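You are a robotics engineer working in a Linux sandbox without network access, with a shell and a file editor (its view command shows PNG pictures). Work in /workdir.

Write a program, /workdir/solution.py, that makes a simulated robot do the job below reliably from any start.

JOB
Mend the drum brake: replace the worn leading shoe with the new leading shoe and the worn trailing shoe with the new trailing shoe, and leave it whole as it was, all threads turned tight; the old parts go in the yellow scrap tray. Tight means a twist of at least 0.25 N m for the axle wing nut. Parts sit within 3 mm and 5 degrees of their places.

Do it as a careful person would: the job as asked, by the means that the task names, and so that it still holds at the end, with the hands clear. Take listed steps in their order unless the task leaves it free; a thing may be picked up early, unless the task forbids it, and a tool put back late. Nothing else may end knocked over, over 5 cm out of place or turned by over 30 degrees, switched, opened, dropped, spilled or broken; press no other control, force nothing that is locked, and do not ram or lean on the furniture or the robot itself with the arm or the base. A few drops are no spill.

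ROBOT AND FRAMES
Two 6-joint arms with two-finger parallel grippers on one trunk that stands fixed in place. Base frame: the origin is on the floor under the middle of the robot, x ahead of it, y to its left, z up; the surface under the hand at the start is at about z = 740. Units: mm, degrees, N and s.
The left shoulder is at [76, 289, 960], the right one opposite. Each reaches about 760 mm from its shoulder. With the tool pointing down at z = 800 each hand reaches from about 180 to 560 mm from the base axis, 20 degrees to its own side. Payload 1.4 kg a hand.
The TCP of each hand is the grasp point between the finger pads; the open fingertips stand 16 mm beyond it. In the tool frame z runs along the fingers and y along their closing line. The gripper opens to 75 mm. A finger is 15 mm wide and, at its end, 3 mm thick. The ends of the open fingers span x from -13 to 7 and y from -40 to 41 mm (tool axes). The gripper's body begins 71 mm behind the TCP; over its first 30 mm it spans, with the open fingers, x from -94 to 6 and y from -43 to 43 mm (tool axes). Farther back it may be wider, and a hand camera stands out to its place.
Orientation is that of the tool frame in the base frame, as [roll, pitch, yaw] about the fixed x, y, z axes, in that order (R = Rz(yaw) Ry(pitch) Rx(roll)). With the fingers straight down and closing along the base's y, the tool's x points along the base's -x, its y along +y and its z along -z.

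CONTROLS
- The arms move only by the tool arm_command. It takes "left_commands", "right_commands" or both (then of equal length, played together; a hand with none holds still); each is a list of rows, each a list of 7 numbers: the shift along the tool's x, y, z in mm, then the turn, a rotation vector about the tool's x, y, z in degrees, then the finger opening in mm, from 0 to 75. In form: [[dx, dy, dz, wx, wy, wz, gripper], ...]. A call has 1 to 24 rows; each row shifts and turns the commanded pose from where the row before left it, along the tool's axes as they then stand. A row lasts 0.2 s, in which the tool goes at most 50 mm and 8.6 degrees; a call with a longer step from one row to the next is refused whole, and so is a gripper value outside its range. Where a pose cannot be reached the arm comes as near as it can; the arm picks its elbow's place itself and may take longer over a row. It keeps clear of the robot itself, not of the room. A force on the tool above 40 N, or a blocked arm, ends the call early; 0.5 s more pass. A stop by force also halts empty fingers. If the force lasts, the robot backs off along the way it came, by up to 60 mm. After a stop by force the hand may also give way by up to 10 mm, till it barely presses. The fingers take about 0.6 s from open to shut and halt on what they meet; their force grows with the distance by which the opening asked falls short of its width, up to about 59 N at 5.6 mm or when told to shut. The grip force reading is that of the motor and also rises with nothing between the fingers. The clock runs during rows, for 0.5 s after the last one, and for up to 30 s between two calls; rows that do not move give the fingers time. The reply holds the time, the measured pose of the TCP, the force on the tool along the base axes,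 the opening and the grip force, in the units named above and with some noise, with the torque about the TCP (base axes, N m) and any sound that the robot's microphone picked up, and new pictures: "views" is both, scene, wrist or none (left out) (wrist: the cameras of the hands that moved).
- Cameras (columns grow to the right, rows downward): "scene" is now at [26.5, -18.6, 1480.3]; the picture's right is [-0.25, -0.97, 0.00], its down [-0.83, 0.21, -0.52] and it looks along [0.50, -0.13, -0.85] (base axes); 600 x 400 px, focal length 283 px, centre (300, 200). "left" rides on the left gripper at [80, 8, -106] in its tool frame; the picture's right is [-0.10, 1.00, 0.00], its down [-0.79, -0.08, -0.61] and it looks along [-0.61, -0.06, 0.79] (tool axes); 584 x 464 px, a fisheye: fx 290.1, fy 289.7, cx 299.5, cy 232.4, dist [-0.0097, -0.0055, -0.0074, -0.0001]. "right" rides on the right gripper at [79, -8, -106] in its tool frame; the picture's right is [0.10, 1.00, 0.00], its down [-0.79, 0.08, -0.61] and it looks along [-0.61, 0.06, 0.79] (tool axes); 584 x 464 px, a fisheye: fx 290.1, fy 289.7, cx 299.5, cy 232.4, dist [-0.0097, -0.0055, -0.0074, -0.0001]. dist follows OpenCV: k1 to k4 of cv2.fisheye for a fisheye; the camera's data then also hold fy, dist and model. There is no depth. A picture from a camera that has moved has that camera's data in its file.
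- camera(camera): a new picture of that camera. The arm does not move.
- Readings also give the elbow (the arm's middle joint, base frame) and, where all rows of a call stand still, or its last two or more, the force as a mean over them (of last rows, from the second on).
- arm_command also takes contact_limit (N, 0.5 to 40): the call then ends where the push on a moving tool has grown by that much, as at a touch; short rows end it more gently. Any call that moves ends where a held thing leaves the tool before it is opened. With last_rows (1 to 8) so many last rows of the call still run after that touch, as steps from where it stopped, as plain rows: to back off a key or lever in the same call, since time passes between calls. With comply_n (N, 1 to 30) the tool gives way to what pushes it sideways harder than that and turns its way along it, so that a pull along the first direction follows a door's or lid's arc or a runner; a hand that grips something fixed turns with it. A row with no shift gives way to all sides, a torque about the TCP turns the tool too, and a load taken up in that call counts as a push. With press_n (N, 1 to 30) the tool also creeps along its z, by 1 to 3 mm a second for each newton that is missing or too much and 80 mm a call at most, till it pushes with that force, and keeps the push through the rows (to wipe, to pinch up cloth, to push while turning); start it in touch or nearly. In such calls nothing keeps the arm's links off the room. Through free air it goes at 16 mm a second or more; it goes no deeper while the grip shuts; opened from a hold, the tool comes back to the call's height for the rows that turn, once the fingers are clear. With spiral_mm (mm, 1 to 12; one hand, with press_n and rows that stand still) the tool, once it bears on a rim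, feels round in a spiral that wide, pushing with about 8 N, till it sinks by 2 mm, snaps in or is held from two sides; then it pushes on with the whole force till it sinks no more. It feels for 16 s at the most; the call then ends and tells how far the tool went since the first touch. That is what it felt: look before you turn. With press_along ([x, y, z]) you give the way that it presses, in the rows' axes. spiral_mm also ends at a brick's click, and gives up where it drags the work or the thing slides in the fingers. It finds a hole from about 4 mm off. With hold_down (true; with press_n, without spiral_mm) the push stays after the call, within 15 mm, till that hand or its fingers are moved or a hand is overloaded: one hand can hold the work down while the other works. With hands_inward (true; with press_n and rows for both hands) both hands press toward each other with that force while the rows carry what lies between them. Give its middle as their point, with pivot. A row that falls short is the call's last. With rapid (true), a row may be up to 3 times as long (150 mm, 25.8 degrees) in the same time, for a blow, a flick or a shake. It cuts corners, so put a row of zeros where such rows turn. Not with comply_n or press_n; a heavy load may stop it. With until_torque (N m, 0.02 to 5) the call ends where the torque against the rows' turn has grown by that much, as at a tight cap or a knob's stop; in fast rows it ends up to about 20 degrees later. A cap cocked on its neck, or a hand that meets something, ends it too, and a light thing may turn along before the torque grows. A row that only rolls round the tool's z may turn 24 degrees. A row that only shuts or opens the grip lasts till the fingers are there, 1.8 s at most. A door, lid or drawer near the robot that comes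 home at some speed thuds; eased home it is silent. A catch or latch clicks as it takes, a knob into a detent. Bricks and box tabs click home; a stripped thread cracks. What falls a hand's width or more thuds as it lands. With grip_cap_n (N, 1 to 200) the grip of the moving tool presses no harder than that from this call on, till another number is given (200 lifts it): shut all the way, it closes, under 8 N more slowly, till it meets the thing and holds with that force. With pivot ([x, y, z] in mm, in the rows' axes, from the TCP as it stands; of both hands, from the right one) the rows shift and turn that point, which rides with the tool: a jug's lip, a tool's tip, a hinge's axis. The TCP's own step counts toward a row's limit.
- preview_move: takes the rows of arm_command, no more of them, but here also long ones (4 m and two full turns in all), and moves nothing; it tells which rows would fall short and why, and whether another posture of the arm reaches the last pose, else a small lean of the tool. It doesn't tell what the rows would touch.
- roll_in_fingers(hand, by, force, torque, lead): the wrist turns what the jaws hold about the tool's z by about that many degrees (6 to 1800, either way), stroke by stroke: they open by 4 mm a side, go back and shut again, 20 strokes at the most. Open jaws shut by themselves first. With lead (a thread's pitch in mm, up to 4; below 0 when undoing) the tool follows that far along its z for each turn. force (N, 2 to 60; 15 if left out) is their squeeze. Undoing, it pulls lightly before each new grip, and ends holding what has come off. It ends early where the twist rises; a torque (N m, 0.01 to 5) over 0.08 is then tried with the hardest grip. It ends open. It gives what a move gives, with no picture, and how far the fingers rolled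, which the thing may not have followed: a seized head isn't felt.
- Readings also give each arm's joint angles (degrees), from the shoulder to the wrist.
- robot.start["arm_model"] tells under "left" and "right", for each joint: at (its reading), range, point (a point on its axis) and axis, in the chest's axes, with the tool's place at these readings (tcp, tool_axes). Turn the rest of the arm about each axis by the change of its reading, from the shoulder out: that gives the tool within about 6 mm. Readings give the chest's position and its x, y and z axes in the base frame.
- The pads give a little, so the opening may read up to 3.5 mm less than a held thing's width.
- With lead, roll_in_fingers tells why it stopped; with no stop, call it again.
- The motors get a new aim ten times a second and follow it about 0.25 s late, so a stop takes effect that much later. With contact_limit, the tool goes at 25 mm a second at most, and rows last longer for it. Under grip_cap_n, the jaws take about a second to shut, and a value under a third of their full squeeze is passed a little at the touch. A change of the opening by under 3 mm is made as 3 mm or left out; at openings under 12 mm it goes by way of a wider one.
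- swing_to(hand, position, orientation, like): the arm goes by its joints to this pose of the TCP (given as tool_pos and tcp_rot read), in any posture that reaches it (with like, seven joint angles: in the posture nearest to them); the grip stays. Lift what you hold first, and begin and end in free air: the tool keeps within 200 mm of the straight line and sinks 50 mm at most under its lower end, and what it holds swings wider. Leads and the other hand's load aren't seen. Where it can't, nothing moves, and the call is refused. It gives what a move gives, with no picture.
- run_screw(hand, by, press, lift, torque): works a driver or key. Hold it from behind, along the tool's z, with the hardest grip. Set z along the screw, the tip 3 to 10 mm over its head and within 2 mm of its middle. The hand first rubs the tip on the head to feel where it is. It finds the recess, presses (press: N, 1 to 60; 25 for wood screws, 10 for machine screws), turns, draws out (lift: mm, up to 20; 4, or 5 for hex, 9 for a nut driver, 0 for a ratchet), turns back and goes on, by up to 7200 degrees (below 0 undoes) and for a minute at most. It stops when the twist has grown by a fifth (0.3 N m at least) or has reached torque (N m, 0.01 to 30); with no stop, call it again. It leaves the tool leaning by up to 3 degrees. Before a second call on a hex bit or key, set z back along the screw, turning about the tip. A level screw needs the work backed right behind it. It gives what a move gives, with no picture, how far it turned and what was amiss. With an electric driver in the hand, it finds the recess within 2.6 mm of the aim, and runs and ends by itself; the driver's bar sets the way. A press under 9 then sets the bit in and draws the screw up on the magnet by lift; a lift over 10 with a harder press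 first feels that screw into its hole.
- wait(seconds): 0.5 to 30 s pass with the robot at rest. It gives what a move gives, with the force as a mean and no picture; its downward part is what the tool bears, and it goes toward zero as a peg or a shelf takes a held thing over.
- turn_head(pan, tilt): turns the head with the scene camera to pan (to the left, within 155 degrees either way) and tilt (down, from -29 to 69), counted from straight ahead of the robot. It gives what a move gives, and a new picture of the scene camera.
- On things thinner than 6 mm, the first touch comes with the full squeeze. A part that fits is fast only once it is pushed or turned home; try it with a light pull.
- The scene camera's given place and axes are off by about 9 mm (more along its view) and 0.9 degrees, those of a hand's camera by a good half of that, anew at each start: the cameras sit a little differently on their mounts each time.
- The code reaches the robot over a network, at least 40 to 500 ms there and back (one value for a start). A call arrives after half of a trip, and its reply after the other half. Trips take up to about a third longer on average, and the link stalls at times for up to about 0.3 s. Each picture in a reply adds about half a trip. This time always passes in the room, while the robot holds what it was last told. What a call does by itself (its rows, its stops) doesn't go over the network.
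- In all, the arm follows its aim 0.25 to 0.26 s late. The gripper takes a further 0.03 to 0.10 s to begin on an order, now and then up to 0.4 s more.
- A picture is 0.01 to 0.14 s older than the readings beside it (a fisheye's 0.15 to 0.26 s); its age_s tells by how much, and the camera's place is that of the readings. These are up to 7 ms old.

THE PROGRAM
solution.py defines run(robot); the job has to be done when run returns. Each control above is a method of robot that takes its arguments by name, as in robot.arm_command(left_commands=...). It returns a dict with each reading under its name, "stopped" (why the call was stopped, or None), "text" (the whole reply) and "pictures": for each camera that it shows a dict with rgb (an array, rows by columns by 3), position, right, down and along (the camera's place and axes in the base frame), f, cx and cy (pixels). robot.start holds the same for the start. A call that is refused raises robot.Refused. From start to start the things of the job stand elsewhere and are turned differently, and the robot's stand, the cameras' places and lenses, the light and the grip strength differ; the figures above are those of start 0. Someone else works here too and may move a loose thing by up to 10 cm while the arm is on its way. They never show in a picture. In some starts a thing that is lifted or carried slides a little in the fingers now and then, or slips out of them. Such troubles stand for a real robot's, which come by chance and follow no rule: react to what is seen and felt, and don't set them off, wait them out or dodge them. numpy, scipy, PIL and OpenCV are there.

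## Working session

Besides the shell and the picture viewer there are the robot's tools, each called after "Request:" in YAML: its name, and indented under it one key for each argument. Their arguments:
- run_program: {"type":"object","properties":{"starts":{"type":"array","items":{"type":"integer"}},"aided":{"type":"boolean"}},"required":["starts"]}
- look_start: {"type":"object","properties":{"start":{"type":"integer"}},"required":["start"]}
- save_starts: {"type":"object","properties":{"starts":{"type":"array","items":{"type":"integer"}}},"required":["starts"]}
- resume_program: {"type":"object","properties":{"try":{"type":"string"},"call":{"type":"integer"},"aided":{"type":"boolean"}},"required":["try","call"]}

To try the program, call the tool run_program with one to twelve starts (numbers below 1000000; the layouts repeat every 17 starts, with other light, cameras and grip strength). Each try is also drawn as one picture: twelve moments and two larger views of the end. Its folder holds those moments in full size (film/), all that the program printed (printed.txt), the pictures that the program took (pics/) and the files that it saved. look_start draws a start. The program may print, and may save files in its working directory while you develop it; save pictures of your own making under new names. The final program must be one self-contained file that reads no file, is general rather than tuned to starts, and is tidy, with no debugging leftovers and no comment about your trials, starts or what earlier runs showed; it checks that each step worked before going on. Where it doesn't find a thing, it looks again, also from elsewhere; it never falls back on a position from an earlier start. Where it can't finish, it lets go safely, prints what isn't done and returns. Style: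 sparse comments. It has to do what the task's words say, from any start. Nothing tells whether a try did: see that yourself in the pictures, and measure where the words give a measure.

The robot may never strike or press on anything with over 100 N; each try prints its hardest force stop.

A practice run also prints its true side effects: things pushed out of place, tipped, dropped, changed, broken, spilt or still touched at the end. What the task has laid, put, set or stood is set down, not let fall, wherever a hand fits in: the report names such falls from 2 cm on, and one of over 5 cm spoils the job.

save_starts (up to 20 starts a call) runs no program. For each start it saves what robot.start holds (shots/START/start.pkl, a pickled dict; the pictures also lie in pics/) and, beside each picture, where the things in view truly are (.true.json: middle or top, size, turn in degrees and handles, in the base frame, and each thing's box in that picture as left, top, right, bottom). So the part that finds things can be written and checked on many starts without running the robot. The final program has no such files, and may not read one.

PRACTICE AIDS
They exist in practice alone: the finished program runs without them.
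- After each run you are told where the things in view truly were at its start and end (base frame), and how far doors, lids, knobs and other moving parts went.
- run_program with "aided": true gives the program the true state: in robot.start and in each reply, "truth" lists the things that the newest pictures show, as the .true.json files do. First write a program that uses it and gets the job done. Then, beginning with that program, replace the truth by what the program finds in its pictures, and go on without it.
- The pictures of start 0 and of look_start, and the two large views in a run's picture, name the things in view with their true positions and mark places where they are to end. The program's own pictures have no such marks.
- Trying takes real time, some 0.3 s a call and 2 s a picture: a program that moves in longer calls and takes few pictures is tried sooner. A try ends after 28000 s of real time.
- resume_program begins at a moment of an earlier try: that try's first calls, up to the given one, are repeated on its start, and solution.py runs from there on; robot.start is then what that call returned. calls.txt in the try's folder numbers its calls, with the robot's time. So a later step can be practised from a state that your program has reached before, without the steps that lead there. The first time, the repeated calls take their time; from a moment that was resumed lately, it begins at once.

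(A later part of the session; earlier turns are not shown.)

```bash
cd /workdir; cat src/p5_task.py
```

```text
# ---------------------------------------------------------------- the job

class Job:
    def __init__(self, robot):
        self.robot, self.belief = robot, Belief()
        self.left, self.right = self.hands = [Hand(robot, side, self.belief) for side in ('left', 'right')]
        self.near = self.left

        def thing(*args, **options):
            return Thing(self.belief, *args, **options)

        def shoe(side, new):
            name = '%s %s shoe' % ('new' if new else 'worn', 'trailing' if side > 0 else 'leading')
            return thing(name, shoe_shape(side, new), 55, pose([0, 0, SHOE_Z]), pose([0, 0, 8.8]), 0.8,
                         shoe_shape(-side, new).moved(pose(R=rot(z=184 * side))))

        self.brake = thing('brake', None, 105)
        self.tray = thing('tray', box_shape(155, 195, 35), 125)
        self.board = thing('board', box_shape(300, 300, 9), 210)
        self.nut = thing('nut', nut_shape(), 28, pose([0, 0, NUT_Z]), weight=0.4)
        self.drum = thing('drum', drum_shape(), 64, pose([0, 0, DRUM_Z]), weight=4.7)
        self.spring = thing('spring', spring_shape(), 38, pose([0, 0, SPRING_Z]), pose([0, 0, 5.6], rot(y=11)))
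        self.worn, self.new = ({side: shoe(side, new) for side in (-1, 1)} for new in (False, True))
        self.shoes = [*self.worn.values(), *self.new.values()]
        self.spots = {}
        for part in (self.nut, self.drum, self.spring, *self.worn.values()):
            part.host = self.brake
        self.dress()

    def steps(self):
        steps = [('find the things', self.survey), ('unscrew the nut', self.unscrew),
                 ('lay the nut aside', self.remove_nut),
                 ('take off the drum', self.remove_drum), ('take out the spring', self.remove_spring)]
        for side in (-1, 1):
            steps += [('scrap the ' + self.worn[side].name, lambda side=side: self.scrap_shoe(side)),
                      ('fit the ' + self.new[side].name, lambda side=side: self.fit_shoe(side))]
        return steps + [('refit the spring', self.fit_spring), ('refit the drum', self.fit_drum),
                        ('put on the nut', self.fit_nut), ('tighten the nut', self.tighten)]

    # ------------------------------------------------------------ looking

    def dress(self):
        """Give the brake the looks of what is mounted on it."""
        parts = [self.drum] if self.drum.host else [part for part in (self.spring, *self.shoes) if part.host]
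        self.brake.shape = Shape(base_shape() if self.drum.host else plate_shape(),
                                 *[part.shape.moved(part.seat) for part in parts])

    def look(self, hand, thing):
        """Take a picture and learn from it; tells whether the thing is about where it was expected."""
        hand.picture = hand.snap()
        if hand.held and not hand.inspect(hand.picture):
            raise Mishap('the %s is not seen in the fingers' % hand.held.name)
        return hand.locate(thing.host or thing, hand.picture, [self.nut] if self.nut.host else [])

    def measure(self, hand, part, seat, sigma, turns=(0,)):
        """A part's pose in the brake, from the last picture, and how well it is borne out."""
        M = inv(hand.camera) @ self.brake.pose
        axle = Shape()
        axle.cylinder((0, 0), 4, 50, AXLE_TOP)
        fit = best_fit(hand.picture, part.shape, M @ seat, np.diag(np.square(sigma)), hand.blockers() + [(axle, M)], 3, turns)
        return inv(M) @ fit.pose, fit.support

    def find(self, hand, thing, around=None):
        """Search for a thing from one viewpoint after another."""
        thing = thing.host or thing
        centre = np.r_[(thing.pose[:2, 3] if around is None else around[:2]), TABLE]
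        for shift in ((0, 0), (-80, 0), (0, 100), (0, -100), (80, 0), (-80, 150), (-80, -150)):
            point = centre + [*shift, 40 if thing is self.brake else 0]
            if point[1] < min(centre[1], self.right.base[1]) or norm((point - hand.base)[:2]) < 300:
                continue
            hand.travel(hand.viewpoint(point, 290))
            pic = hand.picture = hand.snap()
            turns = range(-60, 61, 12) if thing is self.brake else range(0, 360, 20)
            T = search(pic, hand.camera, thing, point, 150, turns, hand.blockers(), 0.5 if thing.radius > 60 else 0.85)
            if T is not None:
                if thing in self.shoes:
                    thing.put(T, 10, 5, 5)
                else:
                    thing.put(pose([*T[:2, 3], TABLE], rot(z=yaw_of(T))) @ thing.rest, 10)
                if hand.locate(thing, pic):
                    return
        raise Trouble('the %s was not found' % thing.name)

    def survey(self):
        for hand in self.hands:
            hand.withdraw()
        missing = [(self.brake, range(-75, 76, 15)), (self.tray, range(-90, 90, 10)), (self.board, range(-40, 50, 10))]
        for pan, tilt in ((0, 60), (20, 55), (-20, 55)):
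            pic = Picture(self.robot.turn_head(pan=pan, tilt=tilt)['pictures']['scene'])
            for thing, turns in missing:
                T = search(pic, pic.place, thing, np.array([480, 0]), 480, turns)
                if T is not None:
                    thing.put(pose([*T[:2, 3], TABLE], rot(z=yaw_of(T))), 10, turn=2)
            missing = [(thing, turns) for thing, turns in missing if thing.origin is None]
            if not missing:
                break
        else:
            raise Trouble('the %s was not found' % missing[0][0].name)
        self.near = min(self.hands, key=lambda hand: norm(self.brake.pose[:3, 3] - hand.base))
        for hand, thing in ((self.right, self.tray), (self.left, self.board)):
            pictures = [hand.picture]
            for target in (self.brake, thing):
                hand.travel(hand.viewpoint(apply(target.pose, [0, 0, 40]) - [60 * (target is self.board), 0, 0], 300))
                pictures.append(hand.snap())
                hand.calibrate(pictures)
                if not hand.locate(target, pictures[-1]) and target is not self.board:
                    self.find(hand, target)
            if hand is self.right:
                hand.withdraw()
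        for shoe in self.new.values():
            self.find(self.left, shoe, self.board.pose[:3, 3] - [90, 30, 0])
        for part in (self.drum, self.spring, self.nut):
            self.spots[part] = self.free_spot(self.near, part)

    def free_spot(self, hand, part):
        """An empty place on the table, with room for the hand and its camera."""
        grid = np.stack(np.meshgrid(np.arange(180 + part.radius, 460, 10), np.arange(-280, 281, 10)), -1).reshape(-1, 2)
        way = grid - hand.base[:2]
        room = np.minimum(norm(way) - 275, 480 - norm(way))
        for thing, half in ((self.brake, (75, 80)), (self.tray, (80, 100)), (self.board, (150, 150))):
            local = apply(inv(thing.pose), np.c_[grid, np.full(len(grid), TABLE)])[:, :2]
            room = np.minimum(room, norm(np.maximum(abs(local) - half, 0)) - part.radius - 10)
        taken = [(shoe.pose[:2, 3], shoe.radius) for shoe in self.new.values() if not shoe.host]
        for p, radius in taken + [(T[:2, 3], other.radius) for other, T in self.spots.items() if other is not part]:
            for back in (0, 60, 120) if radius == self.drum.radius else (0,):
                room = np.minimum(room, norm(grid - way / norm(way)[:, None] * back - p) - radius - part.radius - 10)
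        best = np.argmax(np.minimum(room, 25) - norm(grid - self.brake.pose[:2, 3]) / 100)
        if room[best] < 0:
            raise Trouble('there is no room for the ' + part.name)
        return pose([*grid[best], TABLE])

    # ------------------------------------------------------------ handling

    def use(self, hand):
        for other in self.hands:
            if other is not hand and other.pose[2, 3] < 975:
                other.withdraw()
        return hand

    def azimuth(self, hand, thing):
        """The yaw, in a thing's own frame, at which the hand faces it."""
        return wrap(bearing(thing.pose[:3, 3] - hand.base) - yaw_of(thing.pose))

    def choose(self, hand, grasp, *places):
        """The least leaning form of a grasp with which the hand reaches all these poses of a part."""
        for lean in range(20, 46, 2):
            if min(hand.slack(T @ grasp(lean)) for T in places) > 7:
                return grasp(lean)
        raise Trouble('a place is out of reach')

    def approach(self, hand, thing, goal, height):
        """Come down to some height over a goal that moves with a thing, watching that thing."""
        for _ in range(4):
            hand.travel(goal())
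            if self.look(hand, thing):
                hand.go(*[hand.eased(T) for T in stages(hand.pose, raised(goal(), height), 20, 7.5)], within=2)
                if self.look(hand, thing):
                    return
            self.find(hand, thing)
        raise Trouble('the %s is lost from sight' % thing.name)

    def pick(self, hand, part, grasp, opening, force, width, lift):
        hand.grip = opening
        self.approach(hand, part, lambda: part.pose @ grasp(), 22)
        goal = part.pose @ grasp()
        hand.go(raised(goal, 9), within=1, step=4)
        hand.go(goal, step=1.5)
        if abs(hand.set_grip(0, force) - width) > 2.5:
            hand.set_grip(opening)
            raise Mishap('the grip on the %s is wrong' % part.name)
        self.lift(hand, part, lift)

    def lift(self, hand, part, height):
        hand.held, hand.in_hand, hand.load = part, inv(hand.pose) @ part.pose, part.weight
        part.put(part.pose, 10)
        self.dress()
        hand.go(raised(hand.pose, height), step=2 + height / 30)
        if not hand.inspect(hand.snap()):
            raise Mishap('the %s is not seen in the fingers' % part.name)

    def release(self, hand, opening):
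        part, T = hand.held, hand.pose @ hand.in_hand
        hand.held, hand.load = None, 0.0
        hand.go(hand.pose)
        hand.set_grip(opening)
        hand.go(hand.eased(raised(hand.pose, 25)), step=4)
        return part, T

    def lay(self, hand, place, opening):
        """Set the held part down, and see that it lies there."""
        hand.travel(place @ inv(hand.in_hand))
        hand.go(raised(place @ inv(hand.in_hand), 20), step=20)
        if not hand.inspect(hand.snap()):
            raise Mishap('the %s is not seen in the fingers' % hand.held.name)
        hand.go(raised(place @ inv(hand.in_hand), -3), step=2)
        part, _ = self.release(hand, opening)
        part.put(place, 4, 2, 2, 4)
        if not self.look(hand, part):
            self.find(hand, part)

    def park(self, hand, opening):
        spot = self.spots[hand.held]
        turn = bearing(spot[:3, 3] - hand.base) - heading(inv(hand.in_hand))
        self.lay(hand, spot @ pose(R=rot(z=turn)) @ hand.held.rest, opening)

    def insert(self, hand, home, point, entry, sink, push):
        """Feel the held part into its home; at a point of it, it meets its mate some way above that."""
        def aim(height, offset=(0, 0)):
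            return self.brake.pose @ shifted(home, [*offset, height]) @ inv(hand.in_hand)

        def height():
            return apply(inv(self.brake.pose @ home) @ hand.pose @ hand.in_hand, point)[2] - point[2]

        self.approach(hand, self.brake, lambda: aim(0), entry + 14)
        for _ in range(4):
            hand.go(aim(entry + 4), within=1, step=3)
            self.look(hand, self.brake)
            hand.go(aim(entry + 2.5), within=0.8, step=3)
            hand.go(aim(entry - 1), step=0.7)
            hand.go(aim(entry - 1), push=(0, 0, -push))
            note('touch', height() - entry)
            for turn in (52, -52):
                if height() > entry - sink:
                    hand.go(*[aim(entry - 1, polar(0.2 * k, turn * k)) for k in range(1, 21)], aim(entry - 1), push=(0, 0, -push))
                    note('spiral', height() - entry)
            if height() < entry - sink:
                return aim, height
        raise Mishap('the %s does not go in' % hand.held.name)

    def mount(self, part):
        part.host = self.brake
        self.dress()

    # ------------------------------------------------------------ the nut

    def nut_grasp(self, yaw, lean):
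        return pinch([0, 0, 3], yaw, lean, 4.6)

    def read_nut(self, hand):
        """Measure the turn and the height of the nut on its axle."""
        if not self.look(hand, self.brake):
            raise Mishap('the brake has moved')
        T, support = self.measure(hand, self.nut, self.nut.seat, [0.4, 0.4, 2, 1, 1, 90], range(-90, 90, 6))
        note('nut', support, between(self.nut.seat, T))
        if support < 0.4:
            raise Mishap('the nut is not seen')
        self.nut.seat = pose([0, 0, T[2, 3]], rot(z=yaw_of(T)))

    def face_nut(self, hand):
        """Bring the open fingers down round the nut; returns the lean that the strokes need."""
        centre = self.brake.pose @ pose([0, 0, NUT_Z + THREAD], rot(z=self.azimuth(hand, self.brake)))
        grasp = self.choose(hand, lambda lean: self.nut_grasp(0, lean), *[centre @ pose(R=rot(z=a)) for a in (-55, 55)])
        lean = 180 - tilt_of(grasp)
        hand.grip = 70
        self.approach(hand, self.brake, lambda: pose(self.nut.pose[:3, 3], centre[:3, :3]) @ grasp, 25)
        self.read_nut(hand)
        return lean

    def stroke(self, hand, way, lean, force, **options):
        """A quarter turn, by the hub or by the tips of the wings; tells whether it was the hub."""
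        def at(yaw):
            return pose(self.nut.pose[:3, 3]) @ self.nut_grasp(yaw, lean)

        def arc(a, b):
            return [at(yaw) for yaw in np.linspace(a, b, 2 + int(abs(a - b) / 15))[1:]]

        middle, wing = bearing(self.brake.pose[:3, 3] - hand.base), yaw_of(self.nut.pose)
        start = middle - 10 * way + wrap(wing - middle + 10 * way, 90)
        by_hub = abs(wrap(start - wing, 180)) < 45
        hand.go(*arc(heading(hand.pose), start), turn=16, within=2.5, rapid=True)
        if abs(hand.set_grip(0, force) - (17.7 if by_hub else 46.5)) > 3:
            hand.set_grip(70)
            raise Mishap('the grip on the nut is wrong')
        before = heading(hand.pose)
        stopped = hand.follow(arc(start, middle + 46 * way), **options)
        turn = heading(hand.pose) - before
        self.nut.seat = self.nut.seat @ pose([0, 0, turn * PITCH / 360], rot(z=turn))
        note('stroke', by_hub, round(turn), hand.width, hand.force, hand.reply[hand.side + '_moment'], stopped)
        return by_hub, stopped

    def unscrew(self):
        hand = self.use(self.near)
        lean = self.face_nut(hand)
        for count in range(1, 41):
            by_hub, _ = self.stroke(hand, 1, lean, 40)
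            if by_hub and self.nut.seat[2, 3] > NUT_Z + THREAD - 0.7:
                low = hand.pose
                hand.go(hand.eased(raised(low, 12), 2), step=2)
                note('pull', hand.pose[2, 3] - low[2, 3])
                if hand.pose[2, 3] > low[2, 3] + 7:
                    self.nut.seat = raised(self.nut.seat, hand.pose[2, 3] - low[2, 3])
                    return self.lift(hand, self.nut, 8)
                hand.go(low, step=3)
            hand.set_grip(70)
            if count % 3 == 0:
                self.read_nut(hand)
        raise Trouble('the nut does not come off')

    def remove_nut(self):
        self.park(self.near, 45)

    def fit_nut(self):
        hand = self.use(self.near)
        yaw = min((0, 180), key=lambda a: abs(wrap(a - self.azimuth(hand, self.nut))))
        home = pose([0, 0, NUT_Z + THREAD], rot(z=self.azimuth(hand, self.brake) - yaw))
        grasp = self.choose(hand, lambda lean: self.nut_grasp(yaw, lean), self.brake.pose @ raised(home, 20))
        self.pick(hand, self.nut, lambda: grasp, 45, 40, 17.7, 20)
        aim, height = self.insert(hand, home, [0, 0, 0], AXLE_TOP - NUT_Z - THREAD, 3.5, 2.5)
        hand.go(aim(-2), step=2)
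        note('home', height())
        self.nut.seat = home
        self.release(hand, 70)
        self.mount(self.nut)

    def tighten(self):
        hand = self.use(self.near)
        lean = self.face_nut(hand)
        for count in range(1, 41):
            if self.nut.seat[2, 3] < NUT_Z + 1.2:
                return
            self.stroke(hand, -1, lean, 20)
            hand.set_grip(70)
            if count % 3 == 0:
                self.read_nut(hand)

    # ------------------------------------------------------------ the drum

    def drum_grasp(self, hand):
        yaw = self.azimuth(hand, self.brake)
        return self.choose(hand, lambda lean: pinch([0, 0, 43], yaw, lean, 4.6), self.brake.pose @ raised(self.drum.seat, 85))

    def remove_drum(self):
        hand = self.use(self.near)
        grasp = self.drum_grasp(hand)
        self.pick(hand, self.drum, lambda: grasp, 75, 200, 53.5, 85)
        self.park(hand, 75)

    def fit_drum(self):
        hand = self.use(self.near)
        grasp = self.drum_grasp(hand)
        self.pick(hand, self.drum, lambda: grasp, 75, 200, 53.5, 20)
        aim, height = self.insert(hand, self.drum.seat, [0, 0, 11], 68, 4, 3)
        hand.go(aim(-2), step=3)
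        note('home', height())
        self.release(hand, 75)
        self.mount(self.drum)

    # ------------------------------------------------------------ the spring

    def remove_spring(self):
        hand = self.use(self.near)
        grasp = self.choose(hand, lambda lean: pinch([0, 0, -4.2], 0, lean, 1), raised(self.spring.pose, 25))
        self.pick(hand, self.spring, lambda: grasp, 56, 30, 45, 22)
        self.park(hand, 58)

    def fit_spring(self):
        hand = self.use(self.near)
        grasp = self.choose(hand, lambda lean: pinch([HOLE[0], 0, -4], 0, lean, 4), self.brake.pose @ raised(self.spring.seat, 25))
        self.pick(hand, self.spring, lambda: grasp, 75, 30, 63.5, 20)
        aim, height = self.insert(hand, self.spring.seat, [HOLE[0], 0, 0], 6.3, 2, 1.5)
        hand.go(aim(0), step=1)
        note('home', height())
        self.release(hand, 69)
        self.mount(self.spring)
        self.look(hand, self.brake)
        note('seated', *self.measure(hand, self.spring, self.spring.seat, [2, 2, 3, 6, 6, 4]))

    # ------------------------------------------------------------ the shoes

    def shoe_grasp(self, hand, side):
        yaw = 0.7 * self.azimuth(hand, self.brake)
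        return self.choose(hand, lambda lean: pinch([*polar(47.9, yaw + 90 * side), 1.5], yaw, lean, 5.5),
                           self.brake.pose @ pose([0, 0, SHOE_Z + 28]))

    def scrap_shoe(self, side):
        hand, shoe = self.use(self.right), self.worn[side]
        grasp = self.shoe_grasp(hand, side)
        self.pick(hand, shoe, lambda: grasp, 21, 200, 7.3, 28)

        def place():
            flip = 180 * (abs(self.azimuth(hand, self.tray)) > 110)
            return self.tray.pose @ pose([0, 0, 4], rot(z=flip)) @ pose([0, 14 * side, 0]) @ shoe.rest

        self.approach(hand, self.tray, lambda: place() @ inv(hand.in_hand), 70)
        hand.go(raised(place() @ inv(hand.in_hand), 12), step=12)
        hand.go(raised(place() @ inv(hand.in_hand), -3), step=2)
        self.release(hand, 21)
        shoe.put(place(), 4, 2, 2, 4)
        self.look(hand, shoe)

    def fit_shoe(self, side):
        hand, shoe, eye = self.use(self.left), self.new[side], np.r_[EYE * [1, side], 0]
        grasp = self.shoe_grasp(hand, side)
        self.pick(hand, shoe, lambda: grasp, 21, 200, 7.3, 20)

        def swung(angle):
            return turned(shoe.seat, rot(z=-side * angle), eye)

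        aim, height = self.insert(hand, swung(2), eye, 19, 3.5, 2.5)
        hand.go(aim(-1), step=2)
        note('home', height())
        hand.go(self.brake.pose @ swung(-1) @ inv(hand.in_hand), turn=0.6)
        self.release(hand, 21)
        self.mount(shoe)
        self.look(hand, self.brake)
        T, support = self.measure(hand, shoe, shoe.seat, [2, 2, 3, 3, 3, 4])
        note('seated', between(shoe.seat, T), support)


def note(*args):
    pass
```

```bash
cd /workdir; cat dev/debug.py dev/all.py; cat dev/reach.py
```

```text
# ================================================================ development hooks
import pickle, time, os, traceback
np.set_printoptions(precision=1, suppress=True, linewidth=200)
_n = [0]
_last = {}
CALLS = [0]
ROBOT = [None]


def note(*args):
    print('   ', *[round(float(a), 2) if isinstance(a, float) else between(np.eye(4), a) if np.shape(a) == (4, 4) else a for a in args], '@%d' % CALLS[0])


def overlay(pic, shape, M, others=(), tag=''):
    P, kind, uv, n = pic.edges(shape, M, others)
    lo, hi = (uv.min(0), uv.max(0)) if len(P) else (np.zeros(2), np.array([584, 464]))
    size = max(120, (hi - lo).max() + 50)
    sc = 560 / size
    o = (lo + hi) / 2 - size / 2
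    im = cv2.warpAffine(pic.rgb, np.array([[sc, 0, -o[0] * sc], [0, sc, -o[1] * sc]]), (560, 560), flags=cv2.INTER_CUBIC)
    im = np.clip(im * (200 / max(np.percentile(im, 97), 60)), 0, 255).astype(np.uint8)
    if len(P):
        off, st = pic.match(kind, uv, n, 2)
        for p, g in zip(uv, (st > 1.8) & (abs(off) < 0.9)):
            cv2.circle(im, tuple(np.round((p - o) * sc * 16).astype(int)), 15, (0, 255, 0) if g else (255, 0, 0), -1, cv2.LINE_AA, 4)
    im = np.ascontiguousarray(im[::-1, ::-1, ::-1])
    cv2.putText(im, tag, (4, 30), 0, 0.45, (0, 255, 255), 1)
    return im


_best = best_fit


def best_fit(pic, shape, prior, spread, others=(), *a, **kw):
    fit = _best(pic, shape, prior, spread, others, *a, **kw)
    _last.update(fit=fit, pic=pic, shape=shape, prior=prior, spread=spread, others=others)
    return fit


def _report(kind, hand, name, T=None):
    fit = _last['fit']
    _n[0] += 1
    tag = '%d %s %s %s sup %.2f sh %.2f d %s' % (_n[0], hand.side[0], kind, name, fit.support, fit.share, between(_last['prior'], fit.pose))
    print('  ', tag, *(() if T is None else ('at', T[:3, 3] - [0, 0, TABLE], rotvec(T[:3, :3]))), '@%d' % CALLS[0])
    cv2.imwrite('ov%03d.jpg' % _n[0], overlay(_last['pic'], _last['shape'], fit.pose, _last['others'], tag))


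def _wrap(cls, name, after):
    f = getattr(cls, name)

    def g(*a, **kw):
        r = f(*a, **kw)
        after(r, *a)
        return r
    setattr(cls, name, g)


_wrap(Hand, 'locate', lambda r, h, thing, *a: _report('see' if r else 'MISS', h, thing.name, thing.pose))
_wrap(Hand, 'inspect', lambda r, h, *a: _report('held' if r else 'NOTHELD', h, h.held.name, h.pose @ h.in_hand))
_wrap(Job, 'measure', lambda r, job, h, part, *a: _report('meas', h, part.name))
_wrap(Hand, 'calibrate', lambda r, h, *a: note('cal', h.side, r, h.mount[:3, 3]))
_wrap(Job, 'choose', lambda r, *a: note('lean', round(180 - tilt_of(r))))
_wrap(Job, 'lift', lambda r, job, h, *a: note('width', h.width))
_search = search


def search(pic, camera, thing, *a, **kw):
    t = time.time()
    T = _search(pic, camera, thing, *a, **kw)
    note('search', thing.name, T if T is not None else 'NONE', '%.0fs' % (time.time() - t))
    return T


class Spy:
    def __init__(self, robot):
        self._r = robot
        self.truth = {t['name']: t for t in robot.start.get('truth', [])}
        self.start, self.t = robot.start, 0

    def __getattr__(self, name):
        f = getattr(self._r, name)
        if name == 'Refused':
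            return f

        def call(**kw):
            rep = f(**kw)
            CALLS[0] += 1
            self.t = rep.get('t', self.t)
            pickle.dump((CALLS[0], name, kw, {k: v for k, v in rep.items() if k != 'pictures'}), open('log.pkl', 'ab'))
            self.truth.update({t['name']: t for t in rep.get('truth', [])})
            extra = {k: v for k, v in rep.items() if v is not None and not k.startswith(('left_', 'right_', 'chest', 'head', 'stopped in')) and k not in ('text', 't', 'truth', 'pictures', 'taken', 'stops so far') and 'joints allow' not in k}
            if extra:
                print('  !! call', CALLS[0], name, extra)
            return rep
        return call


def tr(*names):
    for k, t in ROBOT[0].truth.items():
        if any(n in k for n in names) and 'centre' in t:
            print('    truth', t['name'], t['centre'], 'yaw', t['yaw'], 'tilt', t['tilt'], t['foot_top_z'])


def objects(job):
    return [job, job.belief, *job.hands, job.brake, job.tray, job.board, job.nut, job.drum, job.spring, *job.shoes]


def save(job, k):
    obs = objects(job)

    class P(pickle.Pickler):
        def persistent_id(self, o):
            return next((i for i, x in enumerate(obs) if x is o), None)
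    skip = ('robot', 'shape', 'twin', 'picture', 'reply', 'rest', 'radius', 'weight')
    with open('st%02d_%d.pkl' % (k, CALLS[0]), 'wb') as f:
        P(f).dump([{a: v for a, v in o.__dict__.items() if a not in skip} for o in obs])


def begin(robot):
    """Returns the job and the first step to do."""
    robot = ROBOT[0] = Spy(robot)
    if robot.start['t'] < 1:
        return Job(robot), 0
    path = open('/workdir/dev/resume.txt').read().strip()
    robot.start = pickle.load(open('/workdir/shots/0/start.pkl', 'rb'))
    job = Job(robot)
    obs = objects(job)

    class U(pickle.Unpickler):
        def persistent_load(self, i):
            return obs[i]
    for o, d in zip(obs, U(open(path, 'rb')).load()):
        o.__dict__.update(d)
    job.dress()
    k, CALLS[0] = map(int, path.split('/st')[-1][:-4].split('_'))
    rep = robot.wait(seconds=0.5)
    for h in job.hands:
        h.note(rep)
    return job, k


def play(job, first, last=99):
    for k, (name, step) in list(enumerate(job.steps()))[first:last]:
        print('STEP', k, name, '@%d' % CALLS[0], 't %.0f' % ROBOT[0].t)
        try:
            job.attempt(step) if hasattr(job, 'attempt') else step()
        except (Trouble, Mishap) as e:
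            print('FAILED', k, name, repr(e), '@%d' % CALLS[0])
            tr('')
            return False
        save(job, k + 1)
    return True


def run(robot):
    job, first = begin(robot)
    play(job, first, int(open('/workdir/dev/last.txt').read()))
    tr('')
import pickle,json,io,contextlib
exec(''.join(open('/workdir/src/'+f).read() for f in sorted(__import__('os').listdir('/workdir/src'))))
class Rb: pass
for k in range(17):
    r=Rb(); r.start=pickle.load(open('/workdir/shots/%d/start.pkl'%k,'rb')); j=Job(r)
    T={}
    for c in('scene','left','right'):
        d=json.load(open('/workdir/shots/%d/pics/000_%s.true.json'%(k,c)))
        for t in (d if isinstance(d,list) else d['things']): T[t['name']]=t
    def P(n,z=740): t=T[n]; return pose([*t['centre'][:2],z],rot(z=t['yaw']+90))
    j.brake.put(P('brake back plate'),1); j.tray.put(P('yellow scrap tray'),1); j.board.put(P('brake parts board'),1)
    for s,n in((-1,'new leading shoe'),(1,'new trailing shoe')): j.new[s].put(P(n if n in T else 'brake parts board',758),1)
    h=j.near=min(j.hands,key=lambda hand: norm(j.brake.pose[:3,3]-hand.base))
    ln=lambda g:round(180-tilt_of(g))
    centre=j.brake.pose@pose([0,0,NUT_Z+THREAD],rot(z=j.azimuth(h,j.brake)))
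    out=[ln(j.choose(h,lambda lean:j.nut_grasp(0,lean),*[centre@pose(R=rot(z=a)) for a in(-55,55)])),ln(j.drum_grasp(h)),ln(j.choose(h,lambda lean:pinch([0,0,-4],0,lean,1),raised(j.spring.pose,25)))]
    out+=[[ln(j.shoe_grasp(H,s)) for s in(-1,1)] for H in j.hands]
    for p in(j.drum,j.spring,j.nut): j.spots[p]=j.free_spot(h,p)
    print(k,h.side,out,[T[:2,3].astype(int).tolist() for T in j.spots.values()])
```

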